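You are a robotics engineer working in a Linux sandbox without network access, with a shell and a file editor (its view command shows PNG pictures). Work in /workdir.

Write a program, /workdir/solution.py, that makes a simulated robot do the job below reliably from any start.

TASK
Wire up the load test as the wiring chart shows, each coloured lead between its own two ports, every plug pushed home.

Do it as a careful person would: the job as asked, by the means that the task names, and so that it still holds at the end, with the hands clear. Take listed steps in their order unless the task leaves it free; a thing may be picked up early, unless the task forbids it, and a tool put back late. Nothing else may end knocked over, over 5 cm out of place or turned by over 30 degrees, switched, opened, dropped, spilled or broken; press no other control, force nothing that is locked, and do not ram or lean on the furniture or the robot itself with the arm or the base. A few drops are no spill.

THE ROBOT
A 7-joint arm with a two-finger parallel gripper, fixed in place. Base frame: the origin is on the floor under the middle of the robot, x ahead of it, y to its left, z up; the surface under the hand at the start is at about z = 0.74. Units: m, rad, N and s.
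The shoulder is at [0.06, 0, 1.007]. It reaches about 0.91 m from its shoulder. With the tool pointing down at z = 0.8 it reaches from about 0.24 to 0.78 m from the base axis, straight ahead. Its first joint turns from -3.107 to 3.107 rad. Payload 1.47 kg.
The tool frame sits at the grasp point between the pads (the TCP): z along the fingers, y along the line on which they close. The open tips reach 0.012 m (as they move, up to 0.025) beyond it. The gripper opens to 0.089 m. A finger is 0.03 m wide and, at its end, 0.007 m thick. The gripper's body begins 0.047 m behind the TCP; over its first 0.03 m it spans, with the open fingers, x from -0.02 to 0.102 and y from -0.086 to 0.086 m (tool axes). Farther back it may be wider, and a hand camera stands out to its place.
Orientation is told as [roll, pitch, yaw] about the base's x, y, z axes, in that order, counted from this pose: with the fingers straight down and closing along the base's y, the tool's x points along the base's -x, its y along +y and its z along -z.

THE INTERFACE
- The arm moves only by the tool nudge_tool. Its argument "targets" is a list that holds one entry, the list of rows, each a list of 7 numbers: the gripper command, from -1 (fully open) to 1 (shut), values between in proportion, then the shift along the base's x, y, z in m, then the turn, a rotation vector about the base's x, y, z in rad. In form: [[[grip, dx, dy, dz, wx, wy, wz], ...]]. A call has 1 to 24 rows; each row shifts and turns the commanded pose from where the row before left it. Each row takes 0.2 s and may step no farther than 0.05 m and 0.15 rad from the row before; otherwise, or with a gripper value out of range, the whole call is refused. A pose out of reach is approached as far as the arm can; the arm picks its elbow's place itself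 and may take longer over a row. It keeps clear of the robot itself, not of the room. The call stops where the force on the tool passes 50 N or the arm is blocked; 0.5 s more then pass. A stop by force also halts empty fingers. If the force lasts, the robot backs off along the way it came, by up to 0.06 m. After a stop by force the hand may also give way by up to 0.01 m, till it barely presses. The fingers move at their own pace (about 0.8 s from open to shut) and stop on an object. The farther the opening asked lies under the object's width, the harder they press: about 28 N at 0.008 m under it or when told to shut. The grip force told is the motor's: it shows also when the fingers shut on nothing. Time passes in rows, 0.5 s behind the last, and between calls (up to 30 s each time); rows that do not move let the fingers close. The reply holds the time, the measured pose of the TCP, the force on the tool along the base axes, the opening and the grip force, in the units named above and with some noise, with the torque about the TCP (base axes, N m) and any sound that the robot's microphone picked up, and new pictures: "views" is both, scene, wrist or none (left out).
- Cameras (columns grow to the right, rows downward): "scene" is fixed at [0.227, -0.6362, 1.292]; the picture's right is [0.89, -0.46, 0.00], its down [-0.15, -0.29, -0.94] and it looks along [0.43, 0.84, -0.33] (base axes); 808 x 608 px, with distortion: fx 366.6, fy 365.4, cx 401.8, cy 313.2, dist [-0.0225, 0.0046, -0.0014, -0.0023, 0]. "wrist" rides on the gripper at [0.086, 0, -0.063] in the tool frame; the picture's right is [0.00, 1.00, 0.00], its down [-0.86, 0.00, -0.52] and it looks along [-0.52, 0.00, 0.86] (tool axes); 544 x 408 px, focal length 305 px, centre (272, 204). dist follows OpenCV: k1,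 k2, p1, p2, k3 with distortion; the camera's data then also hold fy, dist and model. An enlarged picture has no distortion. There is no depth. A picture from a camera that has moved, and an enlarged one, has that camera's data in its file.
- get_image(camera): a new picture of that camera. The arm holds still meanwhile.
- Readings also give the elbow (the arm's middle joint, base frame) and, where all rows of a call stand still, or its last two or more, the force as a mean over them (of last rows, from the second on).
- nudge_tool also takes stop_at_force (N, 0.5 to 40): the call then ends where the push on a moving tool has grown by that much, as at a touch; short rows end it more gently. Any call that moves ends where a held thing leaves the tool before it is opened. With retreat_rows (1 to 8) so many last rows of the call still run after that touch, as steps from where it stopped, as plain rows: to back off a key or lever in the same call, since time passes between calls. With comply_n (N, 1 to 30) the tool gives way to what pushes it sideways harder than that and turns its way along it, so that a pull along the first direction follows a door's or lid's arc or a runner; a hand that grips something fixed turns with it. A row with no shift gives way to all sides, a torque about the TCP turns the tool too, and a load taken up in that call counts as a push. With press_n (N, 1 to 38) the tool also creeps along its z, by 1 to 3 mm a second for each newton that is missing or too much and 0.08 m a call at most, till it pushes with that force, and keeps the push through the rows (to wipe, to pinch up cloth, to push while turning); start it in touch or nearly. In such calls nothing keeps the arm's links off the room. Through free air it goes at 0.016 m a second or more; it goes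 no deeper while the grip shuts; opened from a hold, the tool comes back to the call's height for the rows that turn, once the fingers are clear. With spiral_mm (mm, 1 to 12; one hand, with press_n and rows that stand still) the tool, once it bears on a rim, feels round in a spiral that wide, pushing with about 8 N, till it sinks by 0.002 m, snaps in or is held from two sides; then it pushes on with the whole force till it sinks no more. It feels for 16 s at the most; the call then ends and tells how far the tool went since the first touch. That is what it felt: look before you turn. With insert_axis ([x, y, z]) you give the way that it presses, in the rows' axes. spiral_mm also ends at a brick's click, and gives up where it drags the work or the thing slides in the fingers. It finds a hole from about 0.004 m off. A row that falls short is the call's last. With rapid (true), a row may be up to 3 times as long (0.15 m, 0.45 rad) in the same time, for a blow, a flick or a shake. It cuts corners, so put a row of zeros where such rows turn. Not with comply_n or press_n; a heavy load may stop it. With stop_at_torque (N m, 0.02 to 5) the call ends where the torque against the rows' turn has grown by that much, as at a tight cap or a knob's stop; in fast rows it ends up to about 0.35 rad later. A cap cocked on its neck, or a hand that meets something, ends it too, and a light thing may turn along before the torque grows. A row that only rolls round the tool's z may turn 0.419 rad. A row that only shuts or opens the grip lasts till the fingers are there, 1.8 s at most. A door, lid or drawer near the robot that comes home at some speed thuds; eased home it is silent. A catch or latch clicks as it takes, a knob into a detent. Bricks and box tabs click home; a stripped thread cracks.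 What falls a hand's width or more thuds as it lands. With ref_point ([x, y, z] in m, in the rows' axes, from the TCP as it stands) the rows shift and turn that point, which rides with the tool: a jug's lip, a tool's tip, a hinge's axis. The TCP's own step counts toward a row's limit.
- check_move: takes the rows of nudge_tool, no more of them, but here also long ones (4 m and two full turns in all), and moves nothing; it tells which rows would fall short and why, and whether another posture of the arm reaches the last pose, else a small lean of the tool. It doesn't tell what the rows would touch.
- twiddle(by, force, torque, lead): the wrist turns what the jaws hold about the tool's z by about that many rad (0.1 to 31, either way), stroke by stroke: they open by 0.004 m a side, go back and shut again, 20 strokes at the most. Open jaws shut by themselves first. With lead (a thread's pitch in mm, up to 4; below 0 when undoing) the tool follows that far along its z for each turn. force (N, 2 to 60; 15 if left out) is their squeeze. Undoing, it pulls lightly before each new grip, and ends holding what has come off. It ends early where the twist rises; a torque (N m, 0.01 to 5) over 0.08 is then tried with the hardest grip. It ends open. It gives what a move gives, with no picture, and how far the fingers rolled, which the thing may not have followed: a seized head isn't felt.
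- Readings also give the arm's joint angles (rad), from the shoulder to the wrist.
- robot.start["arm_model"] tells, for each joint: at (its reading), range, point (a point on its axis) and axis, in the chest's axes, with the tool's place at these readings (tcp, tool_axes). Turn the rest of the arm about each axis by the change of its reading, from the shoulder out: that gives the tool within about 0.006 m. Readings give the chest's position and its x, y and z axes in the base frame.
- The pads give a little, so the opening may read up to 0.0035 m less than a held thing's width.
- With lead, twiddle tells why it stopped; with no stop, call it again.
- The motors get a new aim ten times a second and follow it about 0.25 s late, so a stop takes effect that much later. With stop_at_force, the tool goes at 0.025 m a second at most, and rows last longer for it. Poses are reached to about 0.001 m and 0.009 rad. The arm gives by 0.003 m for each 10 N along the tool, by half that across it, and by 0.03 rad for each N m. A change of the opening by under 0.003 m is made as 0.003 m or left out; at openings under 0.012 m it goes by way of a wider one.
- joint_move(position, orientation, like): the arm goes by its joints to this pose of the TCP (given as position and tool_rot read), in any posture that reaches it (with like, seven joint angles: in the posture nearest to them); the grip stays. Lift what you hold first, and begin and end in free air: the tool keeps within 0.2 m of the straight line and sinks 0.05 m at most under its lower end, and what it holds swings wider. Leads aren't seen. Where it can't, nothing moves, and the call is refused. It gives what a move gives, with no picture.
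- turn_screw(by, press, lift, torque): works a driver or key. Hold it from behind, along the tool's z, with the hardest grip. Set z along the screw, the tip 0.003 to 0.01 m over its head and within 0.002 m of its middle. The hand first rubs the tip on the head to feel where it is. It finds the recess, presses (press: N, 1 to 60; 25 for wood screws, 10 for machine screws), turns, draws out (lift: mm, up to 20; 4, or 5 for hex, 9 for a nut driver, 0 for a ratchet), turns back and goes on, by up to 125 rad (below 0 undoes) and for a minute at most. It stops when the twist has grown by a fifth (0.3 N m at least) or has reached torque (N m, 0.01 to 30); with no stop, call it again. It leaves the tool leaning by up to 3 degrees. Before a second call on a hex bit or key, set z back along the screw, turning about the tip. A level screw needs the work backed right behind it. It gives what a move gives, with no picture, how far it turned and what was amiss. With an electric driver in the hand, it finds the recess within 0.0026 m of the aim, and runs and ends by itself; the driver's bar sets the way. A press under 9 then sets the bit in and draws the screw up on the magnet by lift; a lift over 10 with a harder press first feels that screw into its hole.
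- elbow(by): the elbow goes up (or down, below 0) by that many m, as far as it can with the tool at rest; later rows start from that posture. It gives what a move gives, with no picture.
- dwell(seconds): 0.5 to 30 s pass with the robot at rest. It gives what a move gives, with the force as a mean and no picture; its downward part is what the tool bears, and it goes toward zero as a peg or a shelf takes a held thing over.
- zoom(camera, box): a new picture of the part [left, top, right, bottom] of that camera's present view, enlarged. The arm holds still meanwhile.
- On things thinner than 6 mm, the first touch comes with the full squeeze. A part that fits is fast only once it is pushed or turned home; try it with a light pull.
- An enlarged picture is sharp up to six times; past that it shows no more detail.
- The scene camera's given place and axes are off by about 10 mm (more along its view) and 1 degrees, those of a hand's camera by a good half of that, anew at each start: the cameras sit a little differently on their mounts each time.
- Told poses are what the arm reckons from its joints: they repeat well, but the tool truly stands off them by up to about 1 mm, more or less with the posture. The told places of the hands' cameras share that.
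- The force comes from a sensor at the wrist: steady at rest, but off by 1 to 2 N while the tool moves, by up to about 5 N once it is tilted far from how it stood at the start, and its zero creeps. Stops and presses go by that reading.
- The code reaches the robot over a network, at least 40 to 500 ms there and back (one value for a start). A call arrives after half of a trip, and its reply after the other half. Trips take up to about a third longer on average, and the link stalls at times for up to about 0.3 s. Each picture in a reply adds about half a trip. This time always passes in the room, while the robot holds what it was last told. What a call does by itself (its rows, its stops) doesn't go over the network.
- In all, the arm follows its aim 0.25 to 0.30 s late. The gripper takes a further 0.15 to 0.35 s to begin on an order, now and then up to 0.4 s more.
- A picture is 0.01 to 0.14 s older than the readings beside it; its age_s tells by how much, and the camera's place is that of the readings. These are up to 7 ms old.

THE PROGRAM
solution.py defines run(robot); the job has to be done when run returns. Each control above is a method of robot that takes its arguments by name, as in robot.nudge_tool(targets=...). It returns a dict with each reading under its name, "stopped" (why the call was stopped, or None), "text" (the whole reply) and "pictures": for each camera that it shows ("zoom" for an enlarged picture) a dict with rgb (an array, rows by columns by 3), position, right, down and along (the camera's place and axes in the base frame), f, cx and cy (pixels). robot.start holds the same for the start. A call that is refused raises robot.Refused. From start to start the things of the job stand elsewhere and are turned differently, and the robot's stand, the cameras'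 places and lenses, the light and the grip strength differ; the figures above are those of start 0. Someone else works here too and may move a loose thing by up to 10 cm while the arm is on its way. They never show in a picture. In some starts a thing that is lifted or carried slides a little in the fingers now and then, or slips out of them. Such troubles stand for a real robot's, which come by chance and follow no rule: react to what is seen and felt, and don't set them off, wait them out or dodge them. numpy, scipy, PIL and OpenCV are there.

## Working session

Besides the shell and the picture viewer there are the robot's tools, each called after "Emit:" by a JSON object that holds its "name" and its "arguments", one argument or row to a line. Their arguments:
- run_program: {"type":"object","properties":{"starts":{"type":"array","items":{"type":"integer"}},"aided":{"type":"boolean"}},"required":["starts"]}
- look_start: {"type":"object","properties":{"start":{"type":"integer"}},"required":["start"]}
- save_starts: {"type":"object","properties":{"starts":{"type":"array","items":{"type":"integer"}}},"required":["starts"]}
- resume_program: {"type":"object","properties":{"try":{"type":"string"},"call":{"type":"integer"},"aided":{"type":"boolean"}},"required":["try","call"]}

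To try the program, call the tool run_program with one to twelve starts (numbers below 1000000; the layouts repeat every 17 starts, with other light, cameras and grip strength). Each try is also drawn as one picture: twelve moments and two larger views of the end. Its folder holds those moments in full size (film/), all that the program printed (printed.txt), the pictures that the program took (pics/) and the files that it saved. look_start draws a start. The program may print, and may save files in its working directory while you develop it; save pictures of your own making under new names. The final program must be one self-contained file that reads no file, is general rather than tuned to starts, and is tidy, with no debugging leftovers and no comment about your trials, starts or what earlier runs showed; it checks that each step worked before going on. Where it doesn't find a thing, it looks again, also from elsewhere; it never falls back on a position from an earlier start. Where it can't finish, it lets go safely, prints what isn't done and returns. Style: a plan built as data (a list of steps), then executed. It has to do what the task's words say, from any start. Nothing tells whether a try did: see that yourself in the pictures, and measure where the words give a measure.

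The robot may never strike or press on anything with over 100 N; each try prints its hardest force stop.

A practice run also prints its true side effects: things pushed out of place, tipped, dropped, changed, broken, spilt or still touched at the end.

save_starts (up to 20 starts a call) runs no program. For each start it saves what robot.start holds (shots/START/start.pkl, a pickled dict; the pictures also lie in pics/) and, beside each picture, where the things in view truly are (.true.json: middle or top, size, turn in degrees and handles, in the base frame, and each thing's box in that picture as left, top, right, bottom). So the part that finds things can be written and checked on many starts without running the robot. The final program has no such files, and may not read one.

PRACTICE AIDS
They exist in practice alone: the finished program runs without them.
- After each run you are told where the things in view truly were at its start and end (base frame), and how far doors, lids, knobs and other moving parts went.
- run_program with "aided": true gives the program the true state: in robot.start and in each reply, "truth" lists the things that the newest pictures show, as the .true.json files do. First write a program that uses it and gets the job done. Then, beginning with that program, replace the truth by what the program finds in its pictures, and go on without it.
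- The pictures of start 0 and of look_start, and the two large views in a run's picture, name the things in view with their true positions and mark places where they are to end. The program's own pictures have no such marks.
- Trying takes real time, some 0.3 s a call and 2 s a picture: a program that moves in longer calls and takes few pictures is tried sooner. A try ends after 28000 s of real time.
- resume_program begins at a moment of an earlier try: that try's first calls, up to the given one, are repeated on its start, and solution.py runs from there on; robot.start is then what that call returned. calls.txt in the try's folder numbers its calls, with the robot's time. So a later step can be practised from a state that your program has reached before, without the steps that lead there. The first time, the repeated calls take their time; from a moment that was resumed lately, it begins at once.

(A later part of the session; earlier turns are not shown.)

```bash
cd /workdir && mkdir -p dev_025 && cp dev/p[0-9]*.py dev/hooks.py dev_025/ && sed -i 's/|stops so far: \\d+, the hardest at \\d+ N\$//' dev/rep.py && python dev/rep.py -f $(cd runs; ls -d 025_* | grep -v start57) | cut -c1-210; grep -h -E 'passed its limit' runs/025_*/out.txt | cut -c1-150
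```

```text
== 025_start52 steps 13 shifts 1 SEATED 12 gaps [1.0, 1.5, 0.5, 0.0, 0.0, 2.0, 1.5, 1.0, 0.5, 0.5, 0.5, 0.5] real 1580
yel1  #708  shift [0,158] 71 -> [22,180] 0 (4,0.02,0) dz0.4 dz-1.7
== 025_start53 steps 12 shifts 0 SEATED 12 gaps [1.5, 0.5, 0.5, 0.0, 0.5, 1.5, 1.5, 1.5, 0.5, 0.5, 1.0, 1.5] real 1493
== 025_start55 steps 16 shifts 2 SEATED 12 gaps [0.5, 1.5, 0.5, 0.0, 0.0, 1.5, 0.0, 0.0, 2.0, 1.0, 0.5, 0.0] SEATED 12 gaps [0.5, 1.5, 0.5, 0.0, 0.0, 1.5, 0.0, 0.0, 2.0, 1.0, 0.5, 0.0] real 1916
red0  #533  shift [98,85] 6 -> [27,114] 0 (5,0.02,0) dz-0.0 dz-2.2
ora8  #748  shift [666,161] -57 -> [678,133] 0 (5,0.02,0) dz-0.4 dz-2.4
ora8  #784 (670,117,0) y-33 m0.12 landed 12.0 dz-0.2 dz-0.2 t8 o12.4 I2 [-0.0,-0.2,1.0] 1.5 P0.2,-0.6,0.67 S fr6 F15 d17.3 r-0.1 u-1.3 G2.0
yel1  #862  U fr0 F46 d24.4 r-0.4 u-2.8 G1.5
yel1  #886  U fr0 F45 d24.2 r-0.1 u-2.8 G1.5
== 025_start58 steps 14 shifts 2 SEATED 12 gaps [0.5, 0.5, 1.0, 1.0, 0.0, 0.0, 0.0, 0.5, 0.5, 0.5, 0.5, 0.5] real 1626
ora8  #651  shift [671,99] -28 -> [701,99] -28 (15,0.02,16) dz3.3 dz1.5
yel5  #748  shift [94,205] -16 -> [133,189] 0 (49,0.014,1) dz0.6 dz-2.1
== 025_start59 steps 15 shifts 2 SEATED 12 gaps [1.0, 1.0, 0.5, 0.0, 0.0, 0.5, 0.5, 0.0, 0.5, 1.5, 0.5, 1.5] real 1969
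ora8  #658  shift [645,134] -37 -> [552,96] -17 (41,0.014,0) dz1.0 dz2.2
ora8  #693 (553,93,0) y-16 m0.07 dz1.0 t8 o12.5 I2 [1.8,-0.4,1.5] 1.6 P-0.1,-0.2,0.74 U fr14 F14 d6.4 r-0.1 u-2.4 shift [446,26] -0 -> [446,79] 0 putdown dz2.2 the lead did not follow
ora8  #752 (445,80,4) y2 m0.04 landed 24.0 dz0.9 dz0.9 t8 o12.7 I2 [2.4,-0.4,2.6] 3.2 P-0.1,-0.2,0.79 S fr21 F21 d15.1 r-0.1 u0.2 G0.5
bla3  #813  shift [394,75] -17 -> [332,138] 0 (5,0.02,3) dz1.2 dz-0.9
== 025_start60 steps 22 shifts 8 SEATED 12 gaps [0.5, 1.0, 1.5, 0.5, 0.5, -3.0, 0.5, 0.0, 0.5, 0.5, 0.0, 1.0] real 3033
red2  #655  shift [245,106] -47 -> [265,155] -17 (50,0.014,46) dz7.7 shift TUG shift [178,222] -> [86,270] 163 dz0.6 dz-1.6 something is under the fingers
red2  #697  shift [182,147] -4 -> [120,84] 0 (24,0.02,55) dz5.1 dz7.0
red2  #731  shift TUG shift [100,225] -> [16,270] 196 dz0.7 dz-1.6
red2  #765  shift [152,156] -44 -> [234,190] 0 (97,0.014,2) dz0.7 dz-1.9
red2  #800 (208,237,3) y-26 m0.02 landed 12.0 dz4.0 dz4.2 landed 24.0 dz4.2 landed 36.0 dz5.8 dz4.0 dz4.0 t8 o12.5 I2 [1.4,-0.8,1.0] 1.1 P0.0,0.1,0.71 S fr12 F12 d14.6 r-0.3 u0.4 G1.0
gre7  #875  shift [202,53] -4 -> [272,124] -17 (24,0.02,5) dz5.1 dz4.3
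gre7  #909 (222,68,0) y-12 m0.28 landed 12.0 dz0.7 dz0.7 t8 o12.5 shift [222,68] -11 -> [194,96] -17 putdown dz1.9 the lead did not follow
gre7  #955 (197,76,0) y-12 m0.33 dz0.7 t8 o12.5 shift [222,83] -10 -> [252,157] -10 putdown the lead did not follow
gre7  #997  shift [223,85] -12 -> [252,156] -12 (5,0.02,1) dz4.4 dz2.9
gre7  #1034  shift TUG shift [148,258] -> [134,148] 52 dz0.6 dz0.5
gre7  #1069  shift [286,156] -45 -> [316,186] 0 (112,0.014,0) dz0.6 dz-1.3
== 025_start61 steps 23 shifts 5 SEATED 12 gaps [1.5, 1.0, 1.5, 0.5, 1.0, 1.0, 0.5, 0.5, 1.0, 0.0, 1.5, 0.5] real 2928
yel1  #53 (55,100,0) y29 m0.07 landed 36.0 dz1.4 dz1.4 t8 o12.4 I2 [1.8,0.0,0.0] -0.5 P-0.6,-0.2,0.75 S fr14 F19 d15.6 r-0.3 u0.3 G0.5
gre4  #346 (300,120,0) y29 m0.03 dz-2.4 t8 o12.4 I2 [0.7,0.0,0.2] 0.1 P0.0,0.0,0.14 shift [235,39] -0 -> [235,79] 0 putdown the lead did not follow
bla3  #455 (408,94,0) y9 m0.04 dz-2.6 t8 o12.4 I2 [0.3,0.0,0.2] 0.1 P0.0,0.0,0.14 U fr0 F18 d-5.7 r-0.6 u-1.3 I2 [-0.5,0.0,-0.5] -0.6 P0.0,0.0,0.17 U fr0 F19 d2.1 r-0.2 u-0.5 I2 [0.1,0.0,0.2] 0.3 P0.0,0.0,0.16 
ora8  #746  shift [651,131] -17 -> [580,102] 0 (41,0.014,0) dz0.4 dz-2.2
ora8  #780 (578,101,0) y3 m0.05 landed 36.0 dz0.7 dz0.7 t8 o12.4 I2 [2.1,0.0,1.3] 1.3 P-0.0,-0.4,0.77 S fr12 F17 d15.6 r-0.5 u-0.7 G1.0
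blu9  #841  shift [336,124] 56 -> [315,103] 17 (15,0.02,0) dz0.4 dz-1.4
blu9  #877 (317,100,0) y36 m0.03 landed 36.0 dz0.5 dz0.5 t8 o12.8 shift [451,124] 7 -> [442,134] 0 putdown dz3.6 the lead did not follow
blu9  #920 (427,137,7) y14 m0.07 dz-2.4 t8 o12.8 shift [447,131] 8 -> [437,122] 8 putdown the lead did not follow
yel5  #963  shift [117,65] 29 -> [96,86] 0 (5,0.02,0) dz0.9 dz-0.4
yel5  #996 (97,87,0) y19 m0.07 landed 36.0 dz1.5 dz1.5 t8 o12.4 I2 [1.9,0.0,0.9] 0.7 P-0.7,-0.8,0.74 S fr6 F11 d15.3 r0.0 u0.1 G1.0
blu9  #1056  shift [435,120] 10 -> [460,180] 17 (15,0.02,0) dz0.6 dz-1.0
blu9  #1089 (432,129,0) y14 m0.08 landed 24.0 dz0.4 dz0.4 t8 o12.4 shift [443,126] 10 -> [469,188] 0 putdown dz4.2 the lead did not follow
blu9  #1132 (432,133,4) y17 m0.05 landed 36.0 dz0.6 dz0.6 t8 o12.8 shift [442,129] 12 -> [462,179] 17 putdown dz5.7 the lead did not follow
blu9  #1175  shift TUG shift [454,178] -> [530,257] 85 dz0.2 dz-2.5
== 025_start62 steps 20 shifts 5 SEATED 12 gaps [2.0, 0.5, 0.5, 0.0, 0.5, 0.5, 1.0, 0.0, 1.0, 0.5, 2.0, 0.5] real 2309
bla3  #286  the arm cannot take the plug from where it lies
bla6  #679  shift [501,64] -7 -> [419,98] -7 (5,0.02,0) dz0.7 dz-1.4
blu9  #712  shift [431,124] -28 -> [473,124] 0 (81,0.014,0) dz0.8 dz-0.5
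blu9  #746  shift [461,128] 4 -> [489,116] 4 (24,0.02,15) dz5.1 dz3.4
bla6  #781 (466,100,0) y24 m0.09 landed 12.0 dz1.1 dz1.1 t8 o12.7 I2 [0.1,-0.4,0.9] 1.3 P-0.4,0.1,0.78 S fr4 F16 d17.2 r0.6 u-1.6 G1.0
blu9  #841  shift TUG shift [422,135] -> [506,205] 152 dz0.5 dz-1.7
blu9  #881 (475,32,0) y1 m0.04 landed 12.0 dz6.8 dz6.9 something is under the fingers
blu9  #924 (475,32,0) y1 m0.04 landed 12.0 dz25.2 dz5.8 something is under the fingers
blu9  #967  shift [474,31] 1 -> [494,81] 0 (4,0.02,0) landed 3.8 dz38.6 shift TUG shift [476,49] -> [480,159] 50 landed 9.4 dz0.9 dz-0.5 something is under the fingers
blu9  #1011 (480,142,0) y2 m0.02 landed 12.0 dz0.6 dz0.6 t8 o12.4 I2 [0.7,0.0,0.7] 0.8 P0.0,-0.0,0.80 S fr7 F19 d17.5 r-0.2 u-0.7 G0.5
== 025_start63 steps 14 shifts 2 SEATED 12 gaps [1.5, 0.5, 0.5, 0.0, 0.0, 1.5, 1.5, 1.5, 1.5, 0.5, 0.5, 0.5] real 1707
red0  #234 (206,192,0) y-10 m0.08 landed 12.0 dz3.3 landed 24.0 dz0.3 dz0.3 t8 o12.3 I2 [-0.2,0.4,0.9] 1.4 P-0.1,-0.0,0.69 S fr4 F12 d17.9 r-0.8 u-1.2 G1.0
red2  #541  shift [328,262] -111 -> [290,169] -14 (15,0.02,0) dz0.5 dz-1.5
gre4  #637  shift [204,88] -6 -> [229,148] 0 (41,0.014,0) dz0.6 dz-2.1
== 025_start64 steps 18 shifts 5 SEATED 12 gaps [1.0, 1.0, 1.0, 0.0, 0.5, 0.5, 1.0, 0.0, 0.5, 0.5, 0.5, 0.5] real 2445
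gre4  #113 (292,128,0) y-29 m0.02 dz0.9 t8 o12.5 I2 [1.6,0.6,0.3] 0.0 P0.0,-0.4,0.74 U fr0 F16 d0.6 r-0.6 u-0.7 I2 [0.0,-0.2,0.0] 0.0 P-0.0,-0.2,0.74 S fr4 F12 d16.6 r0.2 u-0.5 G0.0
blu11 #306 (586,97,0) y18 m0.03 dz0.7 t8 o12.7 I2 [3.0,1.0,-0.9] -2.1 P-0.2,-0.4,0.77 U fr0 F14 d-0.7 r0.0 u-0.1 I2 [0.3,-0.2,0.4] 0.5 P-0.1,-0.3,0.75 S fr6 F19 d17.1 r-0.3 u-1.7 G0.5
ora10 #380 (692,201,0) y-22 m0.05 dz0.8 t8 o12.5 I2 [1.4,0.4,-0.1] -0.5 P-0.3,-0.3,0.77 U fr0 F18 d0.6 r0.1 u-0.5 I2 [0.3,0.4,0.6] 0.8 P-0.2,-0.4,0.77 S fr5 F12 d16.8 r-0.2 u-0.5 G0.5
ora8  #699  shift [625,169] -30 -> [586,153] 0 (81,0.014,0) dz0.8 dz-0.5
yel5  #795  shift [11,75] 67 -> [-27,91] 0 (73,0.014,1) dz0.7 dz-1.7
yel5  #832  shift [27,124] -22 -> [48,173] -0 (97,0.014,2) dz0.7 dz-1.7
yel5  #866  shift TUG shift [43,218] -> [1,116] 50 dz0.9 dz-1.8
yel5  #901  shift [-1,114] 10 -> [53,168] 0 (82,0.014,0) dz0.6 dz-1.7
yel5  #935 (36,156,0) y14 m0.04 landed 12.0 dz8.4 landed 24.0 dz11.9 dz1.6 dz1.6 t8 o12.7 I1 [5.7,0.0,3.0] 3.0 shift [321,53] -0 -> [321,80] 0 putdown dz1.6 the lead did not follow
yel5  #989 (320,58,4) y0 m0.03 landed 24.0 dz-0.5 dz-0.5 t9 o12.5 I2 [2.8,0.6,1.0] 0.6 P-0.3,-0.2,0.72 S fr22 F22 d14.8 r0.1 u-0.2 G0.5
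== 025_start66 steps 15 shifts 3 SEATED 12 gaps [0.5, 2.0, 1.5, 0.5, 0.5, 1.0, 0.0, 0.0, 1.5, 0.5, 0.5, 1.0] real 1963
bla3  #652  shift [399,122] -9 -> [357,121] -9 (15,0.02,32) dz4.6 dz6.9
bla3  #685  shift [386,127] -14 -> [359,138] 0 (57,0.014,0) dz0.7 dz-1.3
yel1  #778  shift [62,198] 89 -> [41,177] 0 (5,0.02,0) dz1.0 dz-1.2
   [548] t=1035.2 nudge [-72.2  25.6 142. ]  -> [0.1744, 0.6088, 0.8683] [-0.147, 0.082, 0.714] F[12.0, -0.8, -0.1] o0.0856 g0.0 q7=-2.4 ez=1.185 stop
   [550] t=1038.8 joint  {'position': [0.07879138736999647, 0.35950922625255494, 1.007], 'orientation': [0.0, -0.15, 1.068574295644936], 'like': [1.51
   [551] t=1040.8 nudge [-86.4  74.1 117.6]  -> [0.1734, 0.5998, 0.8839] [-0.269, 0.164, 0.653] F[13.4, -0.3, -3.4] o0.0859 g0.0 q7=-2.354 ez=1.1501 s
   [554] t=1045.3 nudge [-19.1 -84.6 123.5]  -> [0.183, 0.5513, 0.8768] [-0.267, 0.203, 0.609] F[7.0, 9.4, -9.5] o0.0883 g0.0 q7=-2.339 ez=1.1991 stop
   [555] t=1046.9 nudge [ 0.   0.  93.2]  -> [0.2007, 0.5487, 0.9048] [-0.356, 0.18, 0.524] F[1.0, -0.2, -7.2] o0.0888 g0.0 q7=-2.271 ez=1.1878 stoppe
   [1012] t=1852.6 nudge [-183.6  139.3  134.8]  -> [0.2208, 0.5051, 0.9108] [0.043, -0.077, 0.611] F[-0.6, -1.7, -0.9] o0.0889 g0.1 q7=-2.449 ez=1.28
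   [659] t=1172.3 nudge [-12.2   2.2  -5.2]  -> [0.586, 0.2198, 0.8095] [-0.001, -0.033, 0.0] F[1.9, 0.6, -2.9] o0.0124 g27.6 q7=-2.595 ez=1.236 stopp
   [857] t=1393.8 nudge [ 155.  -135.6  133.7]  -> [0.4099, 0.2516, 0.896] [-0.059, -0.08, 1.675] F[23.6, 7.1, -16.3] o0.072 g0.0 q7=2.028 ez=1.304 st
   [858] t=1394.8 nudge [ 0.  0. 74.]  -> [0.4224, 0.2548, 0.9269] [-0.114, -0.105, 1.679] F[21.0, 9.3, -9.6] o0.0727 g0.1 q7=2.019 ez=1.304 stopped i
   [859] t=1396.0 joint  {'position': [0.410486043275029, 0.08221638200148705, 1.007], 'orientation': [0.0, -0.15, 0.6804121891624626], 'like': [0.230
   [860] t=1397.1 nudge [ 123.1 -115.5   63.3]  -> [0.4547, 0.2216, 0.9348] [-0.119, -0.154, 1.295] F[11.1, 15.6, -13.8] o0.0772 g0.0 q7=2.321 ez=1.30
   [864] t=1401.1 joint  {'position': [0.3694576355955232, 0.18394556741500565, 1.007], 'orientation': [0.0, -0.15, 0.9863011074507309], 'like': [0.53
```

```bash
cd /workdir && ls && wc -l dev/p*.py && cat dev/p1_base.py dev/p2_hand.py
```

```text
__pycache__
dev
dev_009
dev_012
dev_016
dev_025
pics
runs
sheet.py
shots
solution.py
start0
v
  136 dev/p1_base.py
  163 dev/p2_hand.py
   63 dev/p3_row.py
   76 dev/p4_cal.py
  222 dev/p5_see.py
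  196 dev/p6_scene.py
  384 dev/p7_job.py
  142 dev/p8_plan.py
   10 dev/pics.py
 1392 total
"""Wires up the load test: reads the chart, then plugs each lead into its two ports."""
import itertools
from contextlib import suppress
from dataclasses import dataclass

import cv2
import numpy as np
from scipy import ndimage
from scipy.optimize import least_squares
from scipy.sparse.csgraph import dijkstra
from scipy.spatial.transform import Rotation

UP = np.array([0.0, 0.0, 1.0])
BENCH_Z = 0.74
SHOULDER = np.array([0.06, 0.0, 1.007])

# The instruments' ports from left to right: instrument, label, ring colour, metres along the row.
PORTS = [
    ("ammeter", "10 A", "red", 0.0), ("ammeter", "COM", "black", 0.050),
    ("supply", "+", "red", 0.145), ("supply", "-", "black", 0.190), ("supply", "EARTH", "green", 0.235),
    ("adapter", "IN +", "red", 0.321), ("adapter", "IN -", "black", 0.363), ("adapter", "EARTH", "green", 0.405),
    ("adapter", "OUT +", "red", 0.447), ("adapter", "OUT -", "black", 0.489),
    ("load", "+", "red", 0.615), ("load", "-", "black", 0.665),
]
PORT_ALONG = np.array([port[3] for port in PORTS])
PORT_HEIGHT = 0.047


class Trouble(Exception):
    """A step did not work."""


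def unit(vector):
    return vector / np.linalg.norm(vector)


def heading(angle):
    return np.array([np.cos(angle), np.sin(angle), 0.0])


def wrap(angle):
    return (angle + np.pi) % (2 * np.pi) - np.pi


def turn(vector):
    return Rotation.from_rotvec(vector).as_matrix()


def tool_axes(yaw, tilt=0.0, lean=0.0):
    """Fingers down and tilted towards `yaw`, the camera behind them; `lean` rolls the hand about that heading."""
    return turn(UP * yaw) @ turn([lean, 0, 0]) @ turn([0, -tilt, 0]) @ np.diag([-1.0, 1.0, -1.0])


def azimuth(point):
    return np.arctan2(point[1] - SHOULDER[1], point[0] - SHOULDER[0])


class View:
    """A picture of the hand camera, with the camera's place put right by `mount` (shift, then turn)."""

    def __init__(self, picture, mount):
        self.rgb = picture["rgb"].astype(np.float32)
        self.free = np.ones(self.rgb.shape[:2], np.float32)
        self.f = picture["f"]
        self.centre = np.array([picture["cx"], picture["cy"]]) - 0.5
        self.told_place = np.array(picture["position"], float)
        self.told_axes = np.stack([picture["right"], picture["down"], picture["along"]], axis=1)
        self.remount(mount)

    def remount(self, mount):
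        self.place = self.told_place + self.told_axes @ mount[:3]
        self.axes = self.told_axes @ turn(mount[3:])

    def project(self, points):
        local = (np.asarray(points) - self.place) @ self.axes
        return self.centre + self.f * local[..., :2] / np.maximum(local[..., 2:], 1e-4)

    def shows(self, points, margin=0):
        pixels = self.project(points)
        return np.all((pixels >= margin) & (pixels <= np.array(self.rgb.shape[1::-1]) - 1 - margin), axis=-1)

    def on_plane(self, pixels, point, normal=UP):
        flat = (np.asarray(pixels, float) - self.centre) / self.f
        rays = np.concatenate([flat, np.ones_like(flat[..., :1])], axis=-1) @ self.axes.T
        return self.place + rays * (((point - self.place) @ normal) / (rays @ normal))[..., None]

    def hide(self, outline):
        cv2.fillPoly(self.free, [self.project(outline).round().astype(np.int32)], 0.0)

    def sample(self, points, image=None):
        pixels = self.project(points).astype(np.float32)
        return cv2.remap(self.rgb if image is None else image, pixels[..., 0], pixels[..., 1], cv2.INTER_LINEAR)


def grid(origin, across, down, columns, rows):
    return origin + columns[None, :, None] * across + rows[:, None, None] * down


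def blur(image, sigma):
    return cv2.GaussianBlur(image, (0, 0), sigma)


def peak(score):
    """The place (column, row) of the highest score, to a fraction of a cell, and that score."""
    row, column = np.unravel_index(np.argmax(score), score.shape)
    place = np.array([column, row], float)
    if 0 < row < score.shape[0] - 1 and 0 < column < score.shape[1] - 1:
        for axis, (a, b, c) in enumerate((score[row, column - 1:column + 2], score[row - 1:row + 2, column])):
            place[axis] += 0.5 * (a - c) / min(a - 2 * b + c, -1e-9)
    return place, float(score[row, column])


@dataclass
class Row:
    """The instruments' common front: the first port's place and the heading into the panels."""
    origin: np.ndarray
    yaw: float

    @property
    def inward(self):
        return heading(self.yaw)

    @property
    def right(self):
        return heading(self.yaw - np.pi / 2)

    def point(self, along, out=0.0, up=0.0):
        return self.origin + np.multiply.outer(along, self.right) - out * self.inward + up * UP

    def along(self, points):
        return (points - self.origin) @ self.right

    def out(self, points):
        return (self.origin - points) @ self.inward


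CAMERA_PLACE = np.array([0.086, 0.0, -0.064])
CAMERA_AXES = np.array([[0.0, 1.0, 0.0], [-0.856, 0.0, -0.517], [-0.517, 0.0, 0.856]]).T
PICTURE_MIDDLE = np.array([272, 204])
FOCAL_LENGTH = 305
FULL_OPENING = 0.089
FINGER_OUTLINE = np.array([[0.015, -0.002, 0.027], [0.015, 0.009, 0.027], [0.015, 0.015, 0.012], [0.015, 0.035, -0.03],
                           [0.0, 0.03, -0.05], [0.0, -0.02, -0.05], [-0.015, -0.002, -0.01], [-0.015, -0.002, 0.027]])
WRIST_SWING = np.radians(15)


@dataclass
class Pose:
    """A pose of the tool."""
    place: np.ndarray
    axes: np.ndarray

    def shifted(self, shift):
        return Pose(self.place + shift, self.axes)

    def point(self, local):
        return self.place + local @ self.axes.T

    def at_height(self, z):
        return self.shifted(UP * (z - self.place[2]))

    def near(self, other, distance):
        return np.linalg.norm(self.place - other.place) < distance and (self.axes * other.axes).sum() > 2.995

    @property
    def twist(self):
        """How far the tool's heading is turned from the direction in which the arm points."""
        return wrap(np.arctan2(-self.axes[1, 0], -self.axes[0, 0]) - azimuth(self.place))

    @property
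    def slack(self):
        """How much farther the arm could stretch."""
        flange = self.place - 0.247 * self.axes[:, 2] - SHOULDER
        return 0.657 - np.hypot(np.hypot(*(flange @ self.axes[:, :2])) - 0.076, flange @ self.axes[:, 2])


def within_reach(pose):
    while pose.slack < 0.02:
        pose = pose.shifted(-0.01 * heading(azimuth(pose.place)))
    return pose


def looking_at(target, distance, axes):
    return Pose(target - axes @ (CAMERA_PLACE + distance * CAMERA_AXES[:, 2]), axes)


class Hand:
    """The robot's controls, in terms of poses and views."""

    def __init__(self, robot):
        self.robot = robot
        self.grip = -1.0
        self.mount = np.zeros(6)
        self.note(robot.start)

    def note(self, reply):
        self.reply = reply
        self.pose = Pose(np.array(reply["position"], float),
                         Rotation.from_euler("xyz", reply["tool_rot"]).as_matrix() @ tool_axes(0.0))
        self.force = np.array(reply.get("mean force", reply["contact_force"]), float)
        self.heard = str(reply.get("heard", ""))
        self.opening = reply["opening"]
        self.side = 1 if reply["joint angles"][6] > 0 else -1
        self.flipped = abs(wrap(reply["joint angles"][0] - azimuth(self.pose.place))) > np.pi / 2
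        return reply["stopped"]

    def rows(self, poses, step, swing=0.12):
        rows, last = [], self.pose
        for pose in poses:
            shift = pose.place - last.place
            spin = Rotation.from_matrix(pose.axes @ last.axes.T).as_rotvec()
            if count := int(np.ceil(max(np.linalg.norm(shift) / step, np.linalg.norm(spin) / swing) - 1e-6)):
                rows += [[self.grip] + (np.concatenate([shift, spin]) / count).tolist()] * count
            last = pose
        return rows

    def send(self, rows, **options):
        """Runs rows and returns why they were stopped, or None."""
        for first in range(0, len(rows), 24):
            if stopped := self.note(self.robot.nudge_tool(targets=[rows[first:first + 24]], **options)):
                return stopped
        return None

    def move(self, *poses, step=0.04, **options):
        return self.send(self.rows(poses, step), **options)

    def nudge(self, *shifts):
        """Shifts the commanded pose, which under load lies ahead of the measured one."""
        return self.send([[self.grip, *map(float, shift), 0.0, 0.0, 0.0] for shift in shifts])

    def rest(self, rows=1):
        self.nudge(*np.zeros((rows, 3)))

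    def aim_jaws(self, opening):
        self.grip = float(np.clip(1 - 2 * opening / FULL_OPENING, -1, 1))

    def set_jaws(self, opening):
        self.aim_jaws(opening)
        self.rest()

    def reaches(self, poses):
        return "would fall short" not in self.robot.check_move(targets=[self.rows(poses, 4.0, 3.2)])

    def take_posture(self, side, near):
        """Goes high over the bench and there turns the last joint to this side, with the elbow up."""
        for floor, aside in ((0.97, 0.0), (1.02, 0.15), (1.05, -0.15), (1.08, 0.3), (1.11, -0.3)):
            bearing = float(azimuth(near) + aside)
            self.move(self.pose.at_height(max(self.pose.place[2], floor)))
            with suppress(self.robot.Refused):
                self.note(self.robot.joint_move(position=(SHOULDER + 0.36 * heading(bearing)).tolist(),
                                                orientation=[0.0, -0.15, bearing + side * 0.45],
                                                like=[bearing, -0.3, 0.0, 2.2, 0.0, 1.0, side * 2.7]))
                return

    def go(self, pose, floor):
        start, end = (stop.at_height(max(stop.place[2], floor)) for stop in (self.pose, pose))
        swing = pose.twist - start.twist
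        turned = Pose(start.place, turn(UP * swing / 2) @ start.axes) if abs(swing) > 2.4 else start
        self.move(start, turned, end, pose)
        return self.pose.near(pose, 0.01)

    def travel(self, pose, then=(), floor=0.0):
        """Takes the empty hand to a pose, not below `floor`; tells if it is there and can go on to `then`."""
        excess = {side: max(-side * stop.twist for stop in (pose, *then)) for side in (-1, 1)}
        best, other = sorted(excess, key=excess.get)
        if (self.side == best or excess[self.side] < WRIST_SWING) and not self.flipped:
            if self.reply["elbow"][2] < 1.08:
                self.note(self.robot.elbow(by=0.25))
            if self.go(pose, floor) and (not then or not self.flipped and self.reaches(then)):
                return True
        for side in [best, other] if then and excess[other] < 2 * WRIST_SWING else [best]:
            self.take_posture(side, pose.place)
            if self.go(pose, floor) and (not then or self.reaches(then)):
                return True
        return False

    def settle(self):
        self.note(self.robot.dwell(seconds=0.5))

    def view(self, picture):
        view = View(picture, self.mount)
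        finger = FINGER_OUTLINE + [0.0, self.opening / 2, -0.012 * (self.opening / FULL_OPENING) ** 3]
        for side in (-1, 1):
            view.hide(self.pose.point(finger * [1, side, 1]))
        return view

    def look(self):
        self.settle()
        return self.view(self.robot.get_image(camera="wrist")["pictures"]["wrist"])

    def zoom(self, point, times):
        self.settle()
        ahead = (point - self.pose.point(CAMERA_PLACE)) @ self.pose.axes @ CAMERA_AXES - self.mount[:3]
        half = PICTURE_MIDDLE / times
        middle = np.clip(PICTURE_MIDDLE + FOCAL_LENGTH * ahead[:2] / ahead[2], half, 2 * PICTURE_MIDDLE - half)
        box = np.concatenate([middle - half, middle + half]).round().astype(int).tolist()
        return self.view(self.robot.zoom(camera="wrist", box=box)["pictures"]["zoom"])
```

```bash
cd /workdir && cat dev/p7_job.py
```

```text
HOVER = 0.055
CARRY = 0.035
CORD_OPENING = 0.014
SNAG = 7.0
FULL_PUSH = 40.0
INSTRUMENT_TOP = 0.89
HAND_CORNERS = np.array([[x, side * y, z] for side in (-1, 1) for x, y, z in (
    (-0.022, 0.088, -0.045), (0.104, 0.088, -0.045), (-0.03, 0.088, -0.10), (0.12, 0.04, -0.064),
    (-0.016, 0.04, -0.02), (0.016, 0.04, -0.02), (-0.015, 0.02, 0.025), (0.015, 0.02, 0.025))])


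def on_bench(spot, axes, opening, level):
    """The pose in which the fingertips just touch the bench on both sides of a spot."""
    lowest = 0.015 * abs(axes[2, 0]) + (opening / 2 + 0.005) * abs(axes[2, 1])
    rise = level - BODY_RADIUS + lowest - spot[2]
    ahead = unit(axes[:, 0] * [1, 1, 0])
    aside = axes[:, 2] - (axes[:, 2] @ ahead) * ahead
    return Pose(spot + rise * aside / aside[2] - axes @ FINGERTIP, axes)


@dataclass
class Spot:
    """A place at which a lead could be gripped, and the pull that would follow."""
    place: np.ndarray
    yaw: float
    opening: float
    from_plug: float
    pull: np.ndarray = None


class Bench:
    """The work at the bench. `seated` holds each filled port's colour, `snapped` the ports where a snap was heard."""

    def __init__(self, hand, row):
        self.hand, self.row = hand, row
        self.level = row.origin[2] - LYING_BELOW_PORTS
        self.seated = {}
        self.snapped = set()
        self.handled = []
        self.scene = None

    def port(self, index, out=0.0, up=0.0):
        return self.row.point(PORT_ALONG[index], out, up)

    def possible(self, pose):
        """Whether the arm reaches a pose with the hand clear of the instruments."""
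        corners = pose.point(HAND_CORNERS)
        return pose.slack > 0.012 and np.all((self.row.out(corners) > 0.004) | (corners[:, 2] > INSTRUMENT_TOP))

    def from_near_end(self, stops):
        """Stops that are listed from left to right, in the order that begins near the hand."""
        return stops[::1 if self.row.along(self.hand.pose.place) < PORT_ALONG[-1] / 2 else -1]

    def look_down_from(self, eye):
        hand = self.hand
        twist = wrap(self.row.yaw - azimuth(eye))
        side = hand.side if abs(twist) < 0.35 else np.sign(twist)
        axes = tool_axes(azimuth(eye) + side * max(side * twist, 0.17), np.radians(-6))
        hand.aim_jaws(FULL_OPENING)
        hand.travel(within_reach(Pose(eye - axes @ CAMERA_PLACE, axes)), floor=0.93)

    def survey(self, variant):
        """Maps the bench from six places; each variant uses other places."""
        row = self.row
        stations = np.array([(-0.04, 0.20), (0.10, 0.27), (0.26, 0.19), (0.42, 0.27), (0.58, 0.19), (0.72, 0.26)])
        stations += [(0.0, 0.0), (0.07, -0.07), (-0.07, -0.07), (0.08, 0.05), (-0.08, 0.05)][variant % 5]
        patches = []
        for along, out in self.from_near_end(stations):
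            self.look_down_from(row.point(along, out, 0.28))
            view = self.hand.look()
            patches.append(bench_patch(view, row, row.point(row.along(view.place), 0.15), 0.27, 0.001))
        self.scene = Scene(patches, row, self.seated)

    def lean_for(self, hold, port):
        """The least lean of the hand with which the arm can push a plug in, or None."""
        for lean in np.radians([0, 8, -8, 16, -16, 24, -24]):
            if hold.pose(self.port(port, -0.035), self.row.yaw, lean).slack > 0.015:
                return lean
        return None

    def swing(self, plug, port):
        """By how much the last joint's range falls short between a plug and its port; the elbow must make that up."""
        twists = wrap(plug.yaw - azimuth(plug.middle)), wrap(self.row.yaw - azimuth(self.port(port, 0.03)))
        return max(min(max(twists), -min(twists)) + 0.1, 0.0)

    def showing(self, hold, port, lean):
        """The pose that holds a plug in front of its port with the pin dipped towards the bench."""
        return within_reach(hold.pose(self.port(port, 0.10, CARRY), self.row.yaw, lean, hold.tilt + np.radians(12)))

    def route(self, plug, port):
        """The poses from the most upright grasp of a plug to its port; empty if the arm cannot take it there."""
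        for tilt, lean in sorted(itertools.product([8, 12, 16, 20, 24], [0, 5, -5, 10, -10]),
                                 key=lambda angles: angles[0] + 2 * abs(angles[1])):
            axes = tool_axes(plug.yaw, max(np.radians(tilt) + np.arcsin(plug.axis[2]), 0.0), np.radians(lean))
            spot = plug.front - GRIP_BEHIND_FRONT * plug.axis
            grasp = on_bench(spot, axes, PICK_OPENING, max(self.level, spot[2] - 0.004))
            hold = hold_of(plug, grasp)
            spin = grasp.twist - hold.pose(self.port(port), self.row.yaw).twist
            one_side = self.swing(plug, port) < 2 * WRIST_SWING and abs(spin) < 2.4
            if one_side and self.possible(grasp) and (lean := self.lean_for(hold, port)) is not None:
                pushed = hold.pose(self.port(port, -0.03), self.row.yaw, lean)
                return [grasp, grasp.shifted(UP * HOVER), self.showing(hold, port, lean), pushed]
        return []

    def measure(self, plug, port):
        """Views the plug from two places, the second of them over its grasp."""
        hand = self.hand
        route = self.route(plug, port)
        hover = route[0].shifted(UP * HOVER)
        asides = [within_reach(hover.shifted(UP * 0.02 + heading(plug.yaw + np.pi / 2) * way)) for way in (0.06, -0.06)]
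        aside = max(asides, key=lambda pose: min(self.row.out(pose.place), 0.08) + min(pose.slack, 0.05))
        hand.aim_jaws(PICK_OPENING)
        if not hand.travel(aside, then=[hover, *route], floor=0.85):
            raise Trouble("the arm cannot take the plug from where it lies")
        patches = [bench_patch(hand.look(), self.row, plug.middle, 0.07, 0.0005)]
        hand.move(hover)
        patches.append(bench_patch(hand.look(), self.row, plug.middle, 0.07, 0.0005))
        flat = fit_plug(plug, patches[1:], self.level)
        free = fit_plug(flat, patches, self.level)
        found = free if free.middle[2] > self.level + 0.0028 and free.misfit < 0.15 else flat
        if found.misfit > MISFIT_LIMIT or np.linalg.norm(found.middle - plug.middle) > 0.015:
            raise Trouble("the plug is not where it was seen")
        return found

    def lower(self, pose, force=4.0):
        """Lowers the fingers to a pose on the bench, and returns how far above it they came to rest."""
        hand = self.hand
        if not hand.move(pose.shifted(UP * 0.025), pose.shifted(UP * 0.006), step=0.005, stop_at_force=force + 3):
            hand.move(pose.shifted(-UP * 0.003), step=0.0015, stop_at_force=force)
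        touch = hand.pose.place[2] - pose.place[2]
        hand.move(hand.pose.shifted(UP * 0.0005))
        return touch

    def straddle(self, plug, grasp):
        """Lowers the fingers beside a plug and returns how far above the grasp they touched.

        Where things lie next to the plug, the fingers land ahead of it and sweep them aside as they slide back.
        """
        hand, clutter = self.hand, self.scene.around(plug)
        spot, way = plug.front - GRIP_BEHIND_FRONT * plug.axis, heading(plug.yaw)
        landings = [ahead for ahead in (0.0, 0.012, 0.024, 0.036) if self.possible(grasp.shifted(ahead * way))]
        landings.sort(key=lambda ahead: clutter.under_fingers(spot + ahead * way, plug.yaw, PICK_OPENING) + 400 * ahead)
        for ahead, allowed in [(ahead, 0.003) for ahead in landings] + [(0.0, 0.005)]:
            if (touch := self.lower(grasp.shifted(ahead * way))) < allowed:
                if ahead:
                    end, clear = grasp.at_height(hand.pose.place[2]), UP * 0.0007
                    hand.move(hand.pose.shifted(clear), end.shifted(clear), end, step=0.002, stop_at_force=SNAG)
                return touch
            hand.move(hand.pose.shifted(UP * 0.02))
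        raise Trouble("something is under the fingers")

    def pick(self, plug, port):
        hand = self.hand
        plug = self.measure(plug, port)
        route = self.route(plug, port)
        if not route:
            raise Trouble("the arm cannot take the plug from where it lies")
        touch = self.straddle(plug, route[0])
        hand.set_jaws(0.0)
        hand.rest()
        self.check_grip()
        return hold_of(plug, hand.pose.shifted(-UP * (min(touch, 0.001) + 0.0008)))

    def holds_plug(self):
        return 0.0105 < self.hand.opening < 0.0142

    def check_grip(self):
        if not self.holds_plug():
            raise Trouble("the plug is not in the jaws")

    def carry(self, *poses, within=0.006):
        stopped = self.hand.move(*poses, step=0.005, stop_at_force=SNAG)
        self.check_grip()
        if stopped or not self.hand.pose.near(poses[-1], within):
            raise Trouble("the lead did not follow")

    def let_go(self):
        """Opens the jaws a little, rises away from the panels and then opens fully, so that no cord stays in them."""
        hand = self.hand
        hand.set_jaws(PICK_OPENING)
        away = max(0.06 - self.row.out(hand.pose.place), 0.0) * -self.row.inward
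        hand.move(hand.pose.shifted(UP * 0.03 + away / 3), step=0.005, stop_at_force=SNAG)
        hand.move(hand.pose.shifted(away).at_height(max(hand.pose.place[2], 0.86)), step=0.005, stop_at_force=SNAG)
        hand.set_jaws(FULL_OPENING)

    def inspect(self, hold, port, lean):
        """Sees how the plug sits in the jaws."""
        hand = self.hand
        self.carry(self.showing(hold, port, lean))
        view = hand.zoom(hand.pose.point(hold.tip * [0.8, 0, 1]), 3)
        edges = held_edges(view, hand.pose, hold)
        return refined(hold, (view.place - hand.pose.place) @ hand.pose.axes, edges) if edges else hold

    def sight_port(self, hold, port, lean):
        """Brings the pin before the port and returns the port's place as the camera sees it from there."""
        hand, row = self.hand, self.row
        self.carry(*(hold.pose(self.port(port, out, up), row.yaw, lean) for out, up in ((0.04, 0.02), (0.016, 0.0))))
        view = hand.zoom(self.port(port), 3)
        pixel, match = find_ring(view, row, self.port(port), 0.003, 0.0045)
        return view.on_plane(pixel, row.origin, row.inward) if match > 0.45 else self.port(port)

    def push(self, hold, port, entering):
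        """Pushes the plug in step by step, giving way sideways, and unloads it; returns how deep it went."""
        hand, row = self.hand, self.row
        self.snapped.discard(port)
        hand.rest(2)
        zero, aim, snapped = hand.force, hand.pose.place, False
        for _ in range(30):
            force = hand.force - zero
            push, depth = -force @ row.inward, -row.out(hand.pose.point(hold.tip))
            if snapped or depth > 0.03 or push > (FULL_PUSH if depth > 0.007 else entering):
                break
            shift = row.inward * (0.0035 if depth > 0.007 else 0.0025) + (force + push * row.inward) * 0.0002
            stopped = hand.nudge(shift, 0 * shift, 0 * shift)
            aim, snapped = hand.pose.place if stopped else aim + shift, "snap" in hand.heard
            if stopped:
                break
        hand.nudge(*[(hand.pose.place - aim) * 0.45] * 2)
        if snapped or "snap" in hand.heard:
            self.snapped.add(port)
        return depth

    def at_port(self, port, gap, tilt):
        """The hold and the pose for gripping a plug that stands out of its port by `gap`."""
        axis = Hold(np.zeros(3), tilt).axis
        hold = Hold(FINGERTIP + axis * (PIN_LENGTH + GRIP_BEHIND_FRONT) + 0.011 * np.cross(axis, [0, 1, 0]), tilt)
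        lean = self.lean_for(hold, port) or 0.0
        return hold, hold.pose(self.port(port, gap - PIN_LENGTH), self.row.yaw, lean)

    def push_again(self, port, hold, pose):
        """Grips a plug that is part way in afresh, so that it lies as the socket holds it, and pushes."""
        hand = self.hand
        hand.set_jaws(0.018)
        hand.move(pose, step=0.003, stop_at_force=SNAG)
        if not hand.pose.near(pose, 0.004):
            raise Trouble("something is in the fingers' way")
        hand.set_jaws(0.0)
        if hand.opening < 0.005:
            del self.seated[port]
        self.check_grip()
        self.push(hold, port, FULL_PUSH)

    def insert(self, colour, hold, port):
        """Takes the held plug into its port."""
        hand, row = self.hand, self.row
        lean = self.lean_for(hold, port) or 0.0
        self.carry(hand.pose.at_height(hold.pose(self.port(port, 0.0, CARRY), row.yaw).place[2]))
        for attempt, rise in enumerate((0.0, 0.0, 0.002, -0.002)):
            hold = self.inspect(hold, port, lean)
            if not 0.0 < hold.tilt < 0.6 or (lean := self.lean_for(hold, port)) is None:
                raise Trouble("the plug has turned in the jaws")
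            target = self.sight_port(hold, port, lean) + UP * rise
            for out in (0.006, 0.003):
                self.carry(hold.pose(target - out * row.inward, row.yaw, lean), within=0.003)
            depth = self.push(hold, port, 14 + 3 * attempt)
            if port in self.snapped or depth > 0.007 or not self.holds_plug():
                self.seated[port] = colour
                if port not in self.snapped and self.holds_plug():
                    self.push_again(port, *self.at_port(port, 0.007, max(hold.tilt, np.radians(8))))
                return
            ray = unit(hold.tip - CAMERA_PLACE)
            hold = Hold(hold.tip + ray * (0.0015 - depth) / (hand.pose.axes @ ray @ row.inward), hold.tilt)
            self.carry(hand.pose.shifted(-0.02 * row.inward))
        raise Trouble("the pin did not find the socket")

    def plug_in(self, plug, port):
        try:
            hold = self.pick(plug, port)
            try:
                self.insert(plug.colour, hold, port)
            except Trouble:
                if self.holds_plug():
                    self.put_down(plug, hold)
                raise
        finally:
            self.let_go()

    def gap_at(self, port):
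        """How far a port's plug stands out from home; None if it is not seen there from any of three places."""
        for aside in (0.0, 0.03, -0.03):
            self.look_down_from(self.port(port, 0.085, 0.25) + aside * self.row.right)
            gap = standing_out(self.hand.zoom(self.port(port, 0.04), 2.5), self.row, port, self.seated[port])
            if gap is not None:
                return gap
        return None

    def press_home(self, port, gap):
        """Pushes home a plug that stands out of its port."""
        hold, pose = self.at_port(port, gap, np.radians(8))
        self.hand.aim_jaws(0.018)
        above = pose.shifted(UP * 0.04 - 0.015 * self.row.inward)
        if not self.hand.travel(above, then=[pose.shifted(0.025 * self.row.inward)], floor=0.93):
            raise Trouble("the arm does not reach the plug")
        try:
            self.push_again(port, hold, pose)
        finally:
            self.let_go()

    def free_place(self, plug, clutter, port, least, most):
        """Where, between these distances from its place, the plug could best lie to be taken next."""
        options = []
        twist = wrap(plug.yaw - self.row.yaw)
        aims = 0.0, np.clip(twist, -0.6, 0.6), 0.3 * np.sign(wrap(self.row.yaw - azimuth(self.port(port))))
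        yaws = {plug.yaw + np.clip(aim - twist, -1.7, 1.7) for aim in aims}
        for radius, bearing, yaw in itertools.product(np.linspace(least, most, 7), np.arange(16) * np.pi / 8, yaws):
            middle = plug.middle * [1, 1, 0] + radius * heading(bearing) + UP * self.level
            lying = Plug(plug.colour, middle + heading(yaw) * BODY_LENGTH / 2, heading(yaw))
            out, off = self.row.out(middle), abs(self.row.along(middle) - PORT_ALONG[port])
            crossed = sum(clutter.under_fingers(spot, yaw, 0.0) > 8 for spot in np.linspace(plug.middle, middle, 6)[2:])
            cost = (clutter.over_plug(lying, 0.002) + 0.3 * clutter.over_plug(lying, 0.01) + 3 * crossed + 100 * radius
                    + 30 * off + 5 * abs(wrap(yaw - self.row.yaw)) + 40 * self.swing(lying, port)
                    + 1000 * max(0.075 - out, out - 0.19, 0.0))
            options.append((cost, lying))
        options.sort(key=lambda option: option[0])
        return next((lying for _, lying in options if self.route(lying, port)), options[0][1])

    def put_down(self, plug, hold):
        """Lays the held plug on a free place nearby."""
        hand = self.hand
        axis = unit(hand.pose.axes @ hold.axis * [1, 1, 0])
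        held = Plug(plug.colour, hand.pose.point(hold.tip) - axis * PIN_LENGTH, axis)
        port = int(np.abs(PORT_ALONG - self.row.along(held.middle)).argmin())
        route = self.route(self.free_place(held, self.scene.around(plug), port, 0.0, 0.08), port)
        pose = route[0] if route else on_bench(held.middle, hand.pose.axes, 0.0, self.level)
        hand.move(pose.at_height(hand.pose.place[2]), step=0.005, stop_at_force=SNAG)
        self.lower(hand.pose.at_height(pose.place[2]))

    def handle(self, spots, clutter):
        """The freest grasp at one of the spots, and that spot; places that were handled before count less."""
        angles = (3, 0), (12, 0), (25, 0), (3, 15), (3, -15), (20, 20), (20, -20)
        options = []
        for spot in spots:
            close, wide = (clutter.under_fingers(spot.place, spot.yaw, spot.opening + more) for more in (0.0, 0.008))
            for tilt, lean in angles if spot.opening > CORD_OPENING else angles[:3]:
                axes = tool_axes(spot.yaw, np.radians(tilt), np.radians(lean))
                pose = on_bench(spot.place, axes, spot.opening, self.level)
                if close < 80 and self.possible(pose):
                    repeats = sum(np.linalg.norm(pose.place - other) < 0.012 for other in self.handled)
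                    cost = close + 0.2 * wide + 100 * spot.from_plug + 0.3 * (tilt + abs(lean)) + 20 * repeats
                    options.append((cost, pose, spot))
        if not options:
            raise Trouble("the lead lies where the hand cannot take it")
        return min(options, key=lambda option: option[0])[1:]

    def draw(self, grasp, opening, goal):
        """Grips a lead and draws it along just over the bench."""
        hand, goal = self.hand, within_reach(goal)
        self.handled.append(grasp.place)
        hand.aim_jaws(opening)
        if not any(hand.travel(grasp.shifted(UP * HOVER), stops, floor=0.85) for stops in ([grasp, goal], [grasp])):
            raise Trouble("the arm does not reach the lead")
        try:
            if self.lower(grasp, 6.0) > 0.006:
                raise Trouble("something is under the fingers")
            hand.set_jaws(0.0)
            if hand.opening < 0.0015:
                raise Trouble("the lead is not in the jaws")
            hand.move(hand.pose.shifted(UP * 0.012), goal.shifted(UP * 0.012), step=0.005, stop_at_force=SNAG)
            self.lower(hand.pose.at_height(goal.place[2] + 0.002))
        finally:
            self.let_go()

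    def shift(self, plug, port):
        """Draws a plug that cannot be taken where it lies to a free place."""
        places = [(plug.front - back * plug.axis, plug.yaw, PICK_OPENING) for back in (0.02, 0.01, 0.03, 0.0, 0.04)]
        places += [(place, yaw, CORD_OPENING) for place, yaw in self.scene.cord_behind(plug)[1:]]
        clutter = self.scene.around(plug)
        grasp, spot = self.handle([Spot(*place, np.linalg.norm(place[0] - plug.middle)) for place in places], clutter)
        lying = self.free_place(plug, clutter, port, 0.03, 0.10)
        spin = turn(UP * wrap(lying.yaw - plug.yaw))
        self.draw(grasp, spot.opening, Pose(lying.middle + spin @ (grasp.place - plug.middle), spin @ grasp.axes))

    def tug(self, colour, anchor):
        """Pulls a cord back along itself towards its end at the anchor, to bring its other plug out of a tangle."""
        row, spots = self.row, []
        for place, yaw, length, beyond in self.scene.cord_from(colour, anchor):
            goals = [place - pull * heading(yaw) for pull in (0.11, 0.08, 0.05)]
            goals = [goal + row.inward * (row.out(goal) - np.clip(row.out(goal), 0.10, 0.27)) for goal in goals]
            goals = [goal for goal in goals if np.linalg.norm(goal - anchor) < length]
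            if goals and beyond > 0.05:
                facing = row.yaw + wrap(2 * (yaw - row.yaw)) / 2
                spots.append(Spot(place, facing, CORD_OPENING, beyond, goals[0] - place))
        grasp, spot = self.handle(spots, self.scene.besides(colour))
        self.draw(grasp, spot.opening, grasp.shifted(spot.pull))
```

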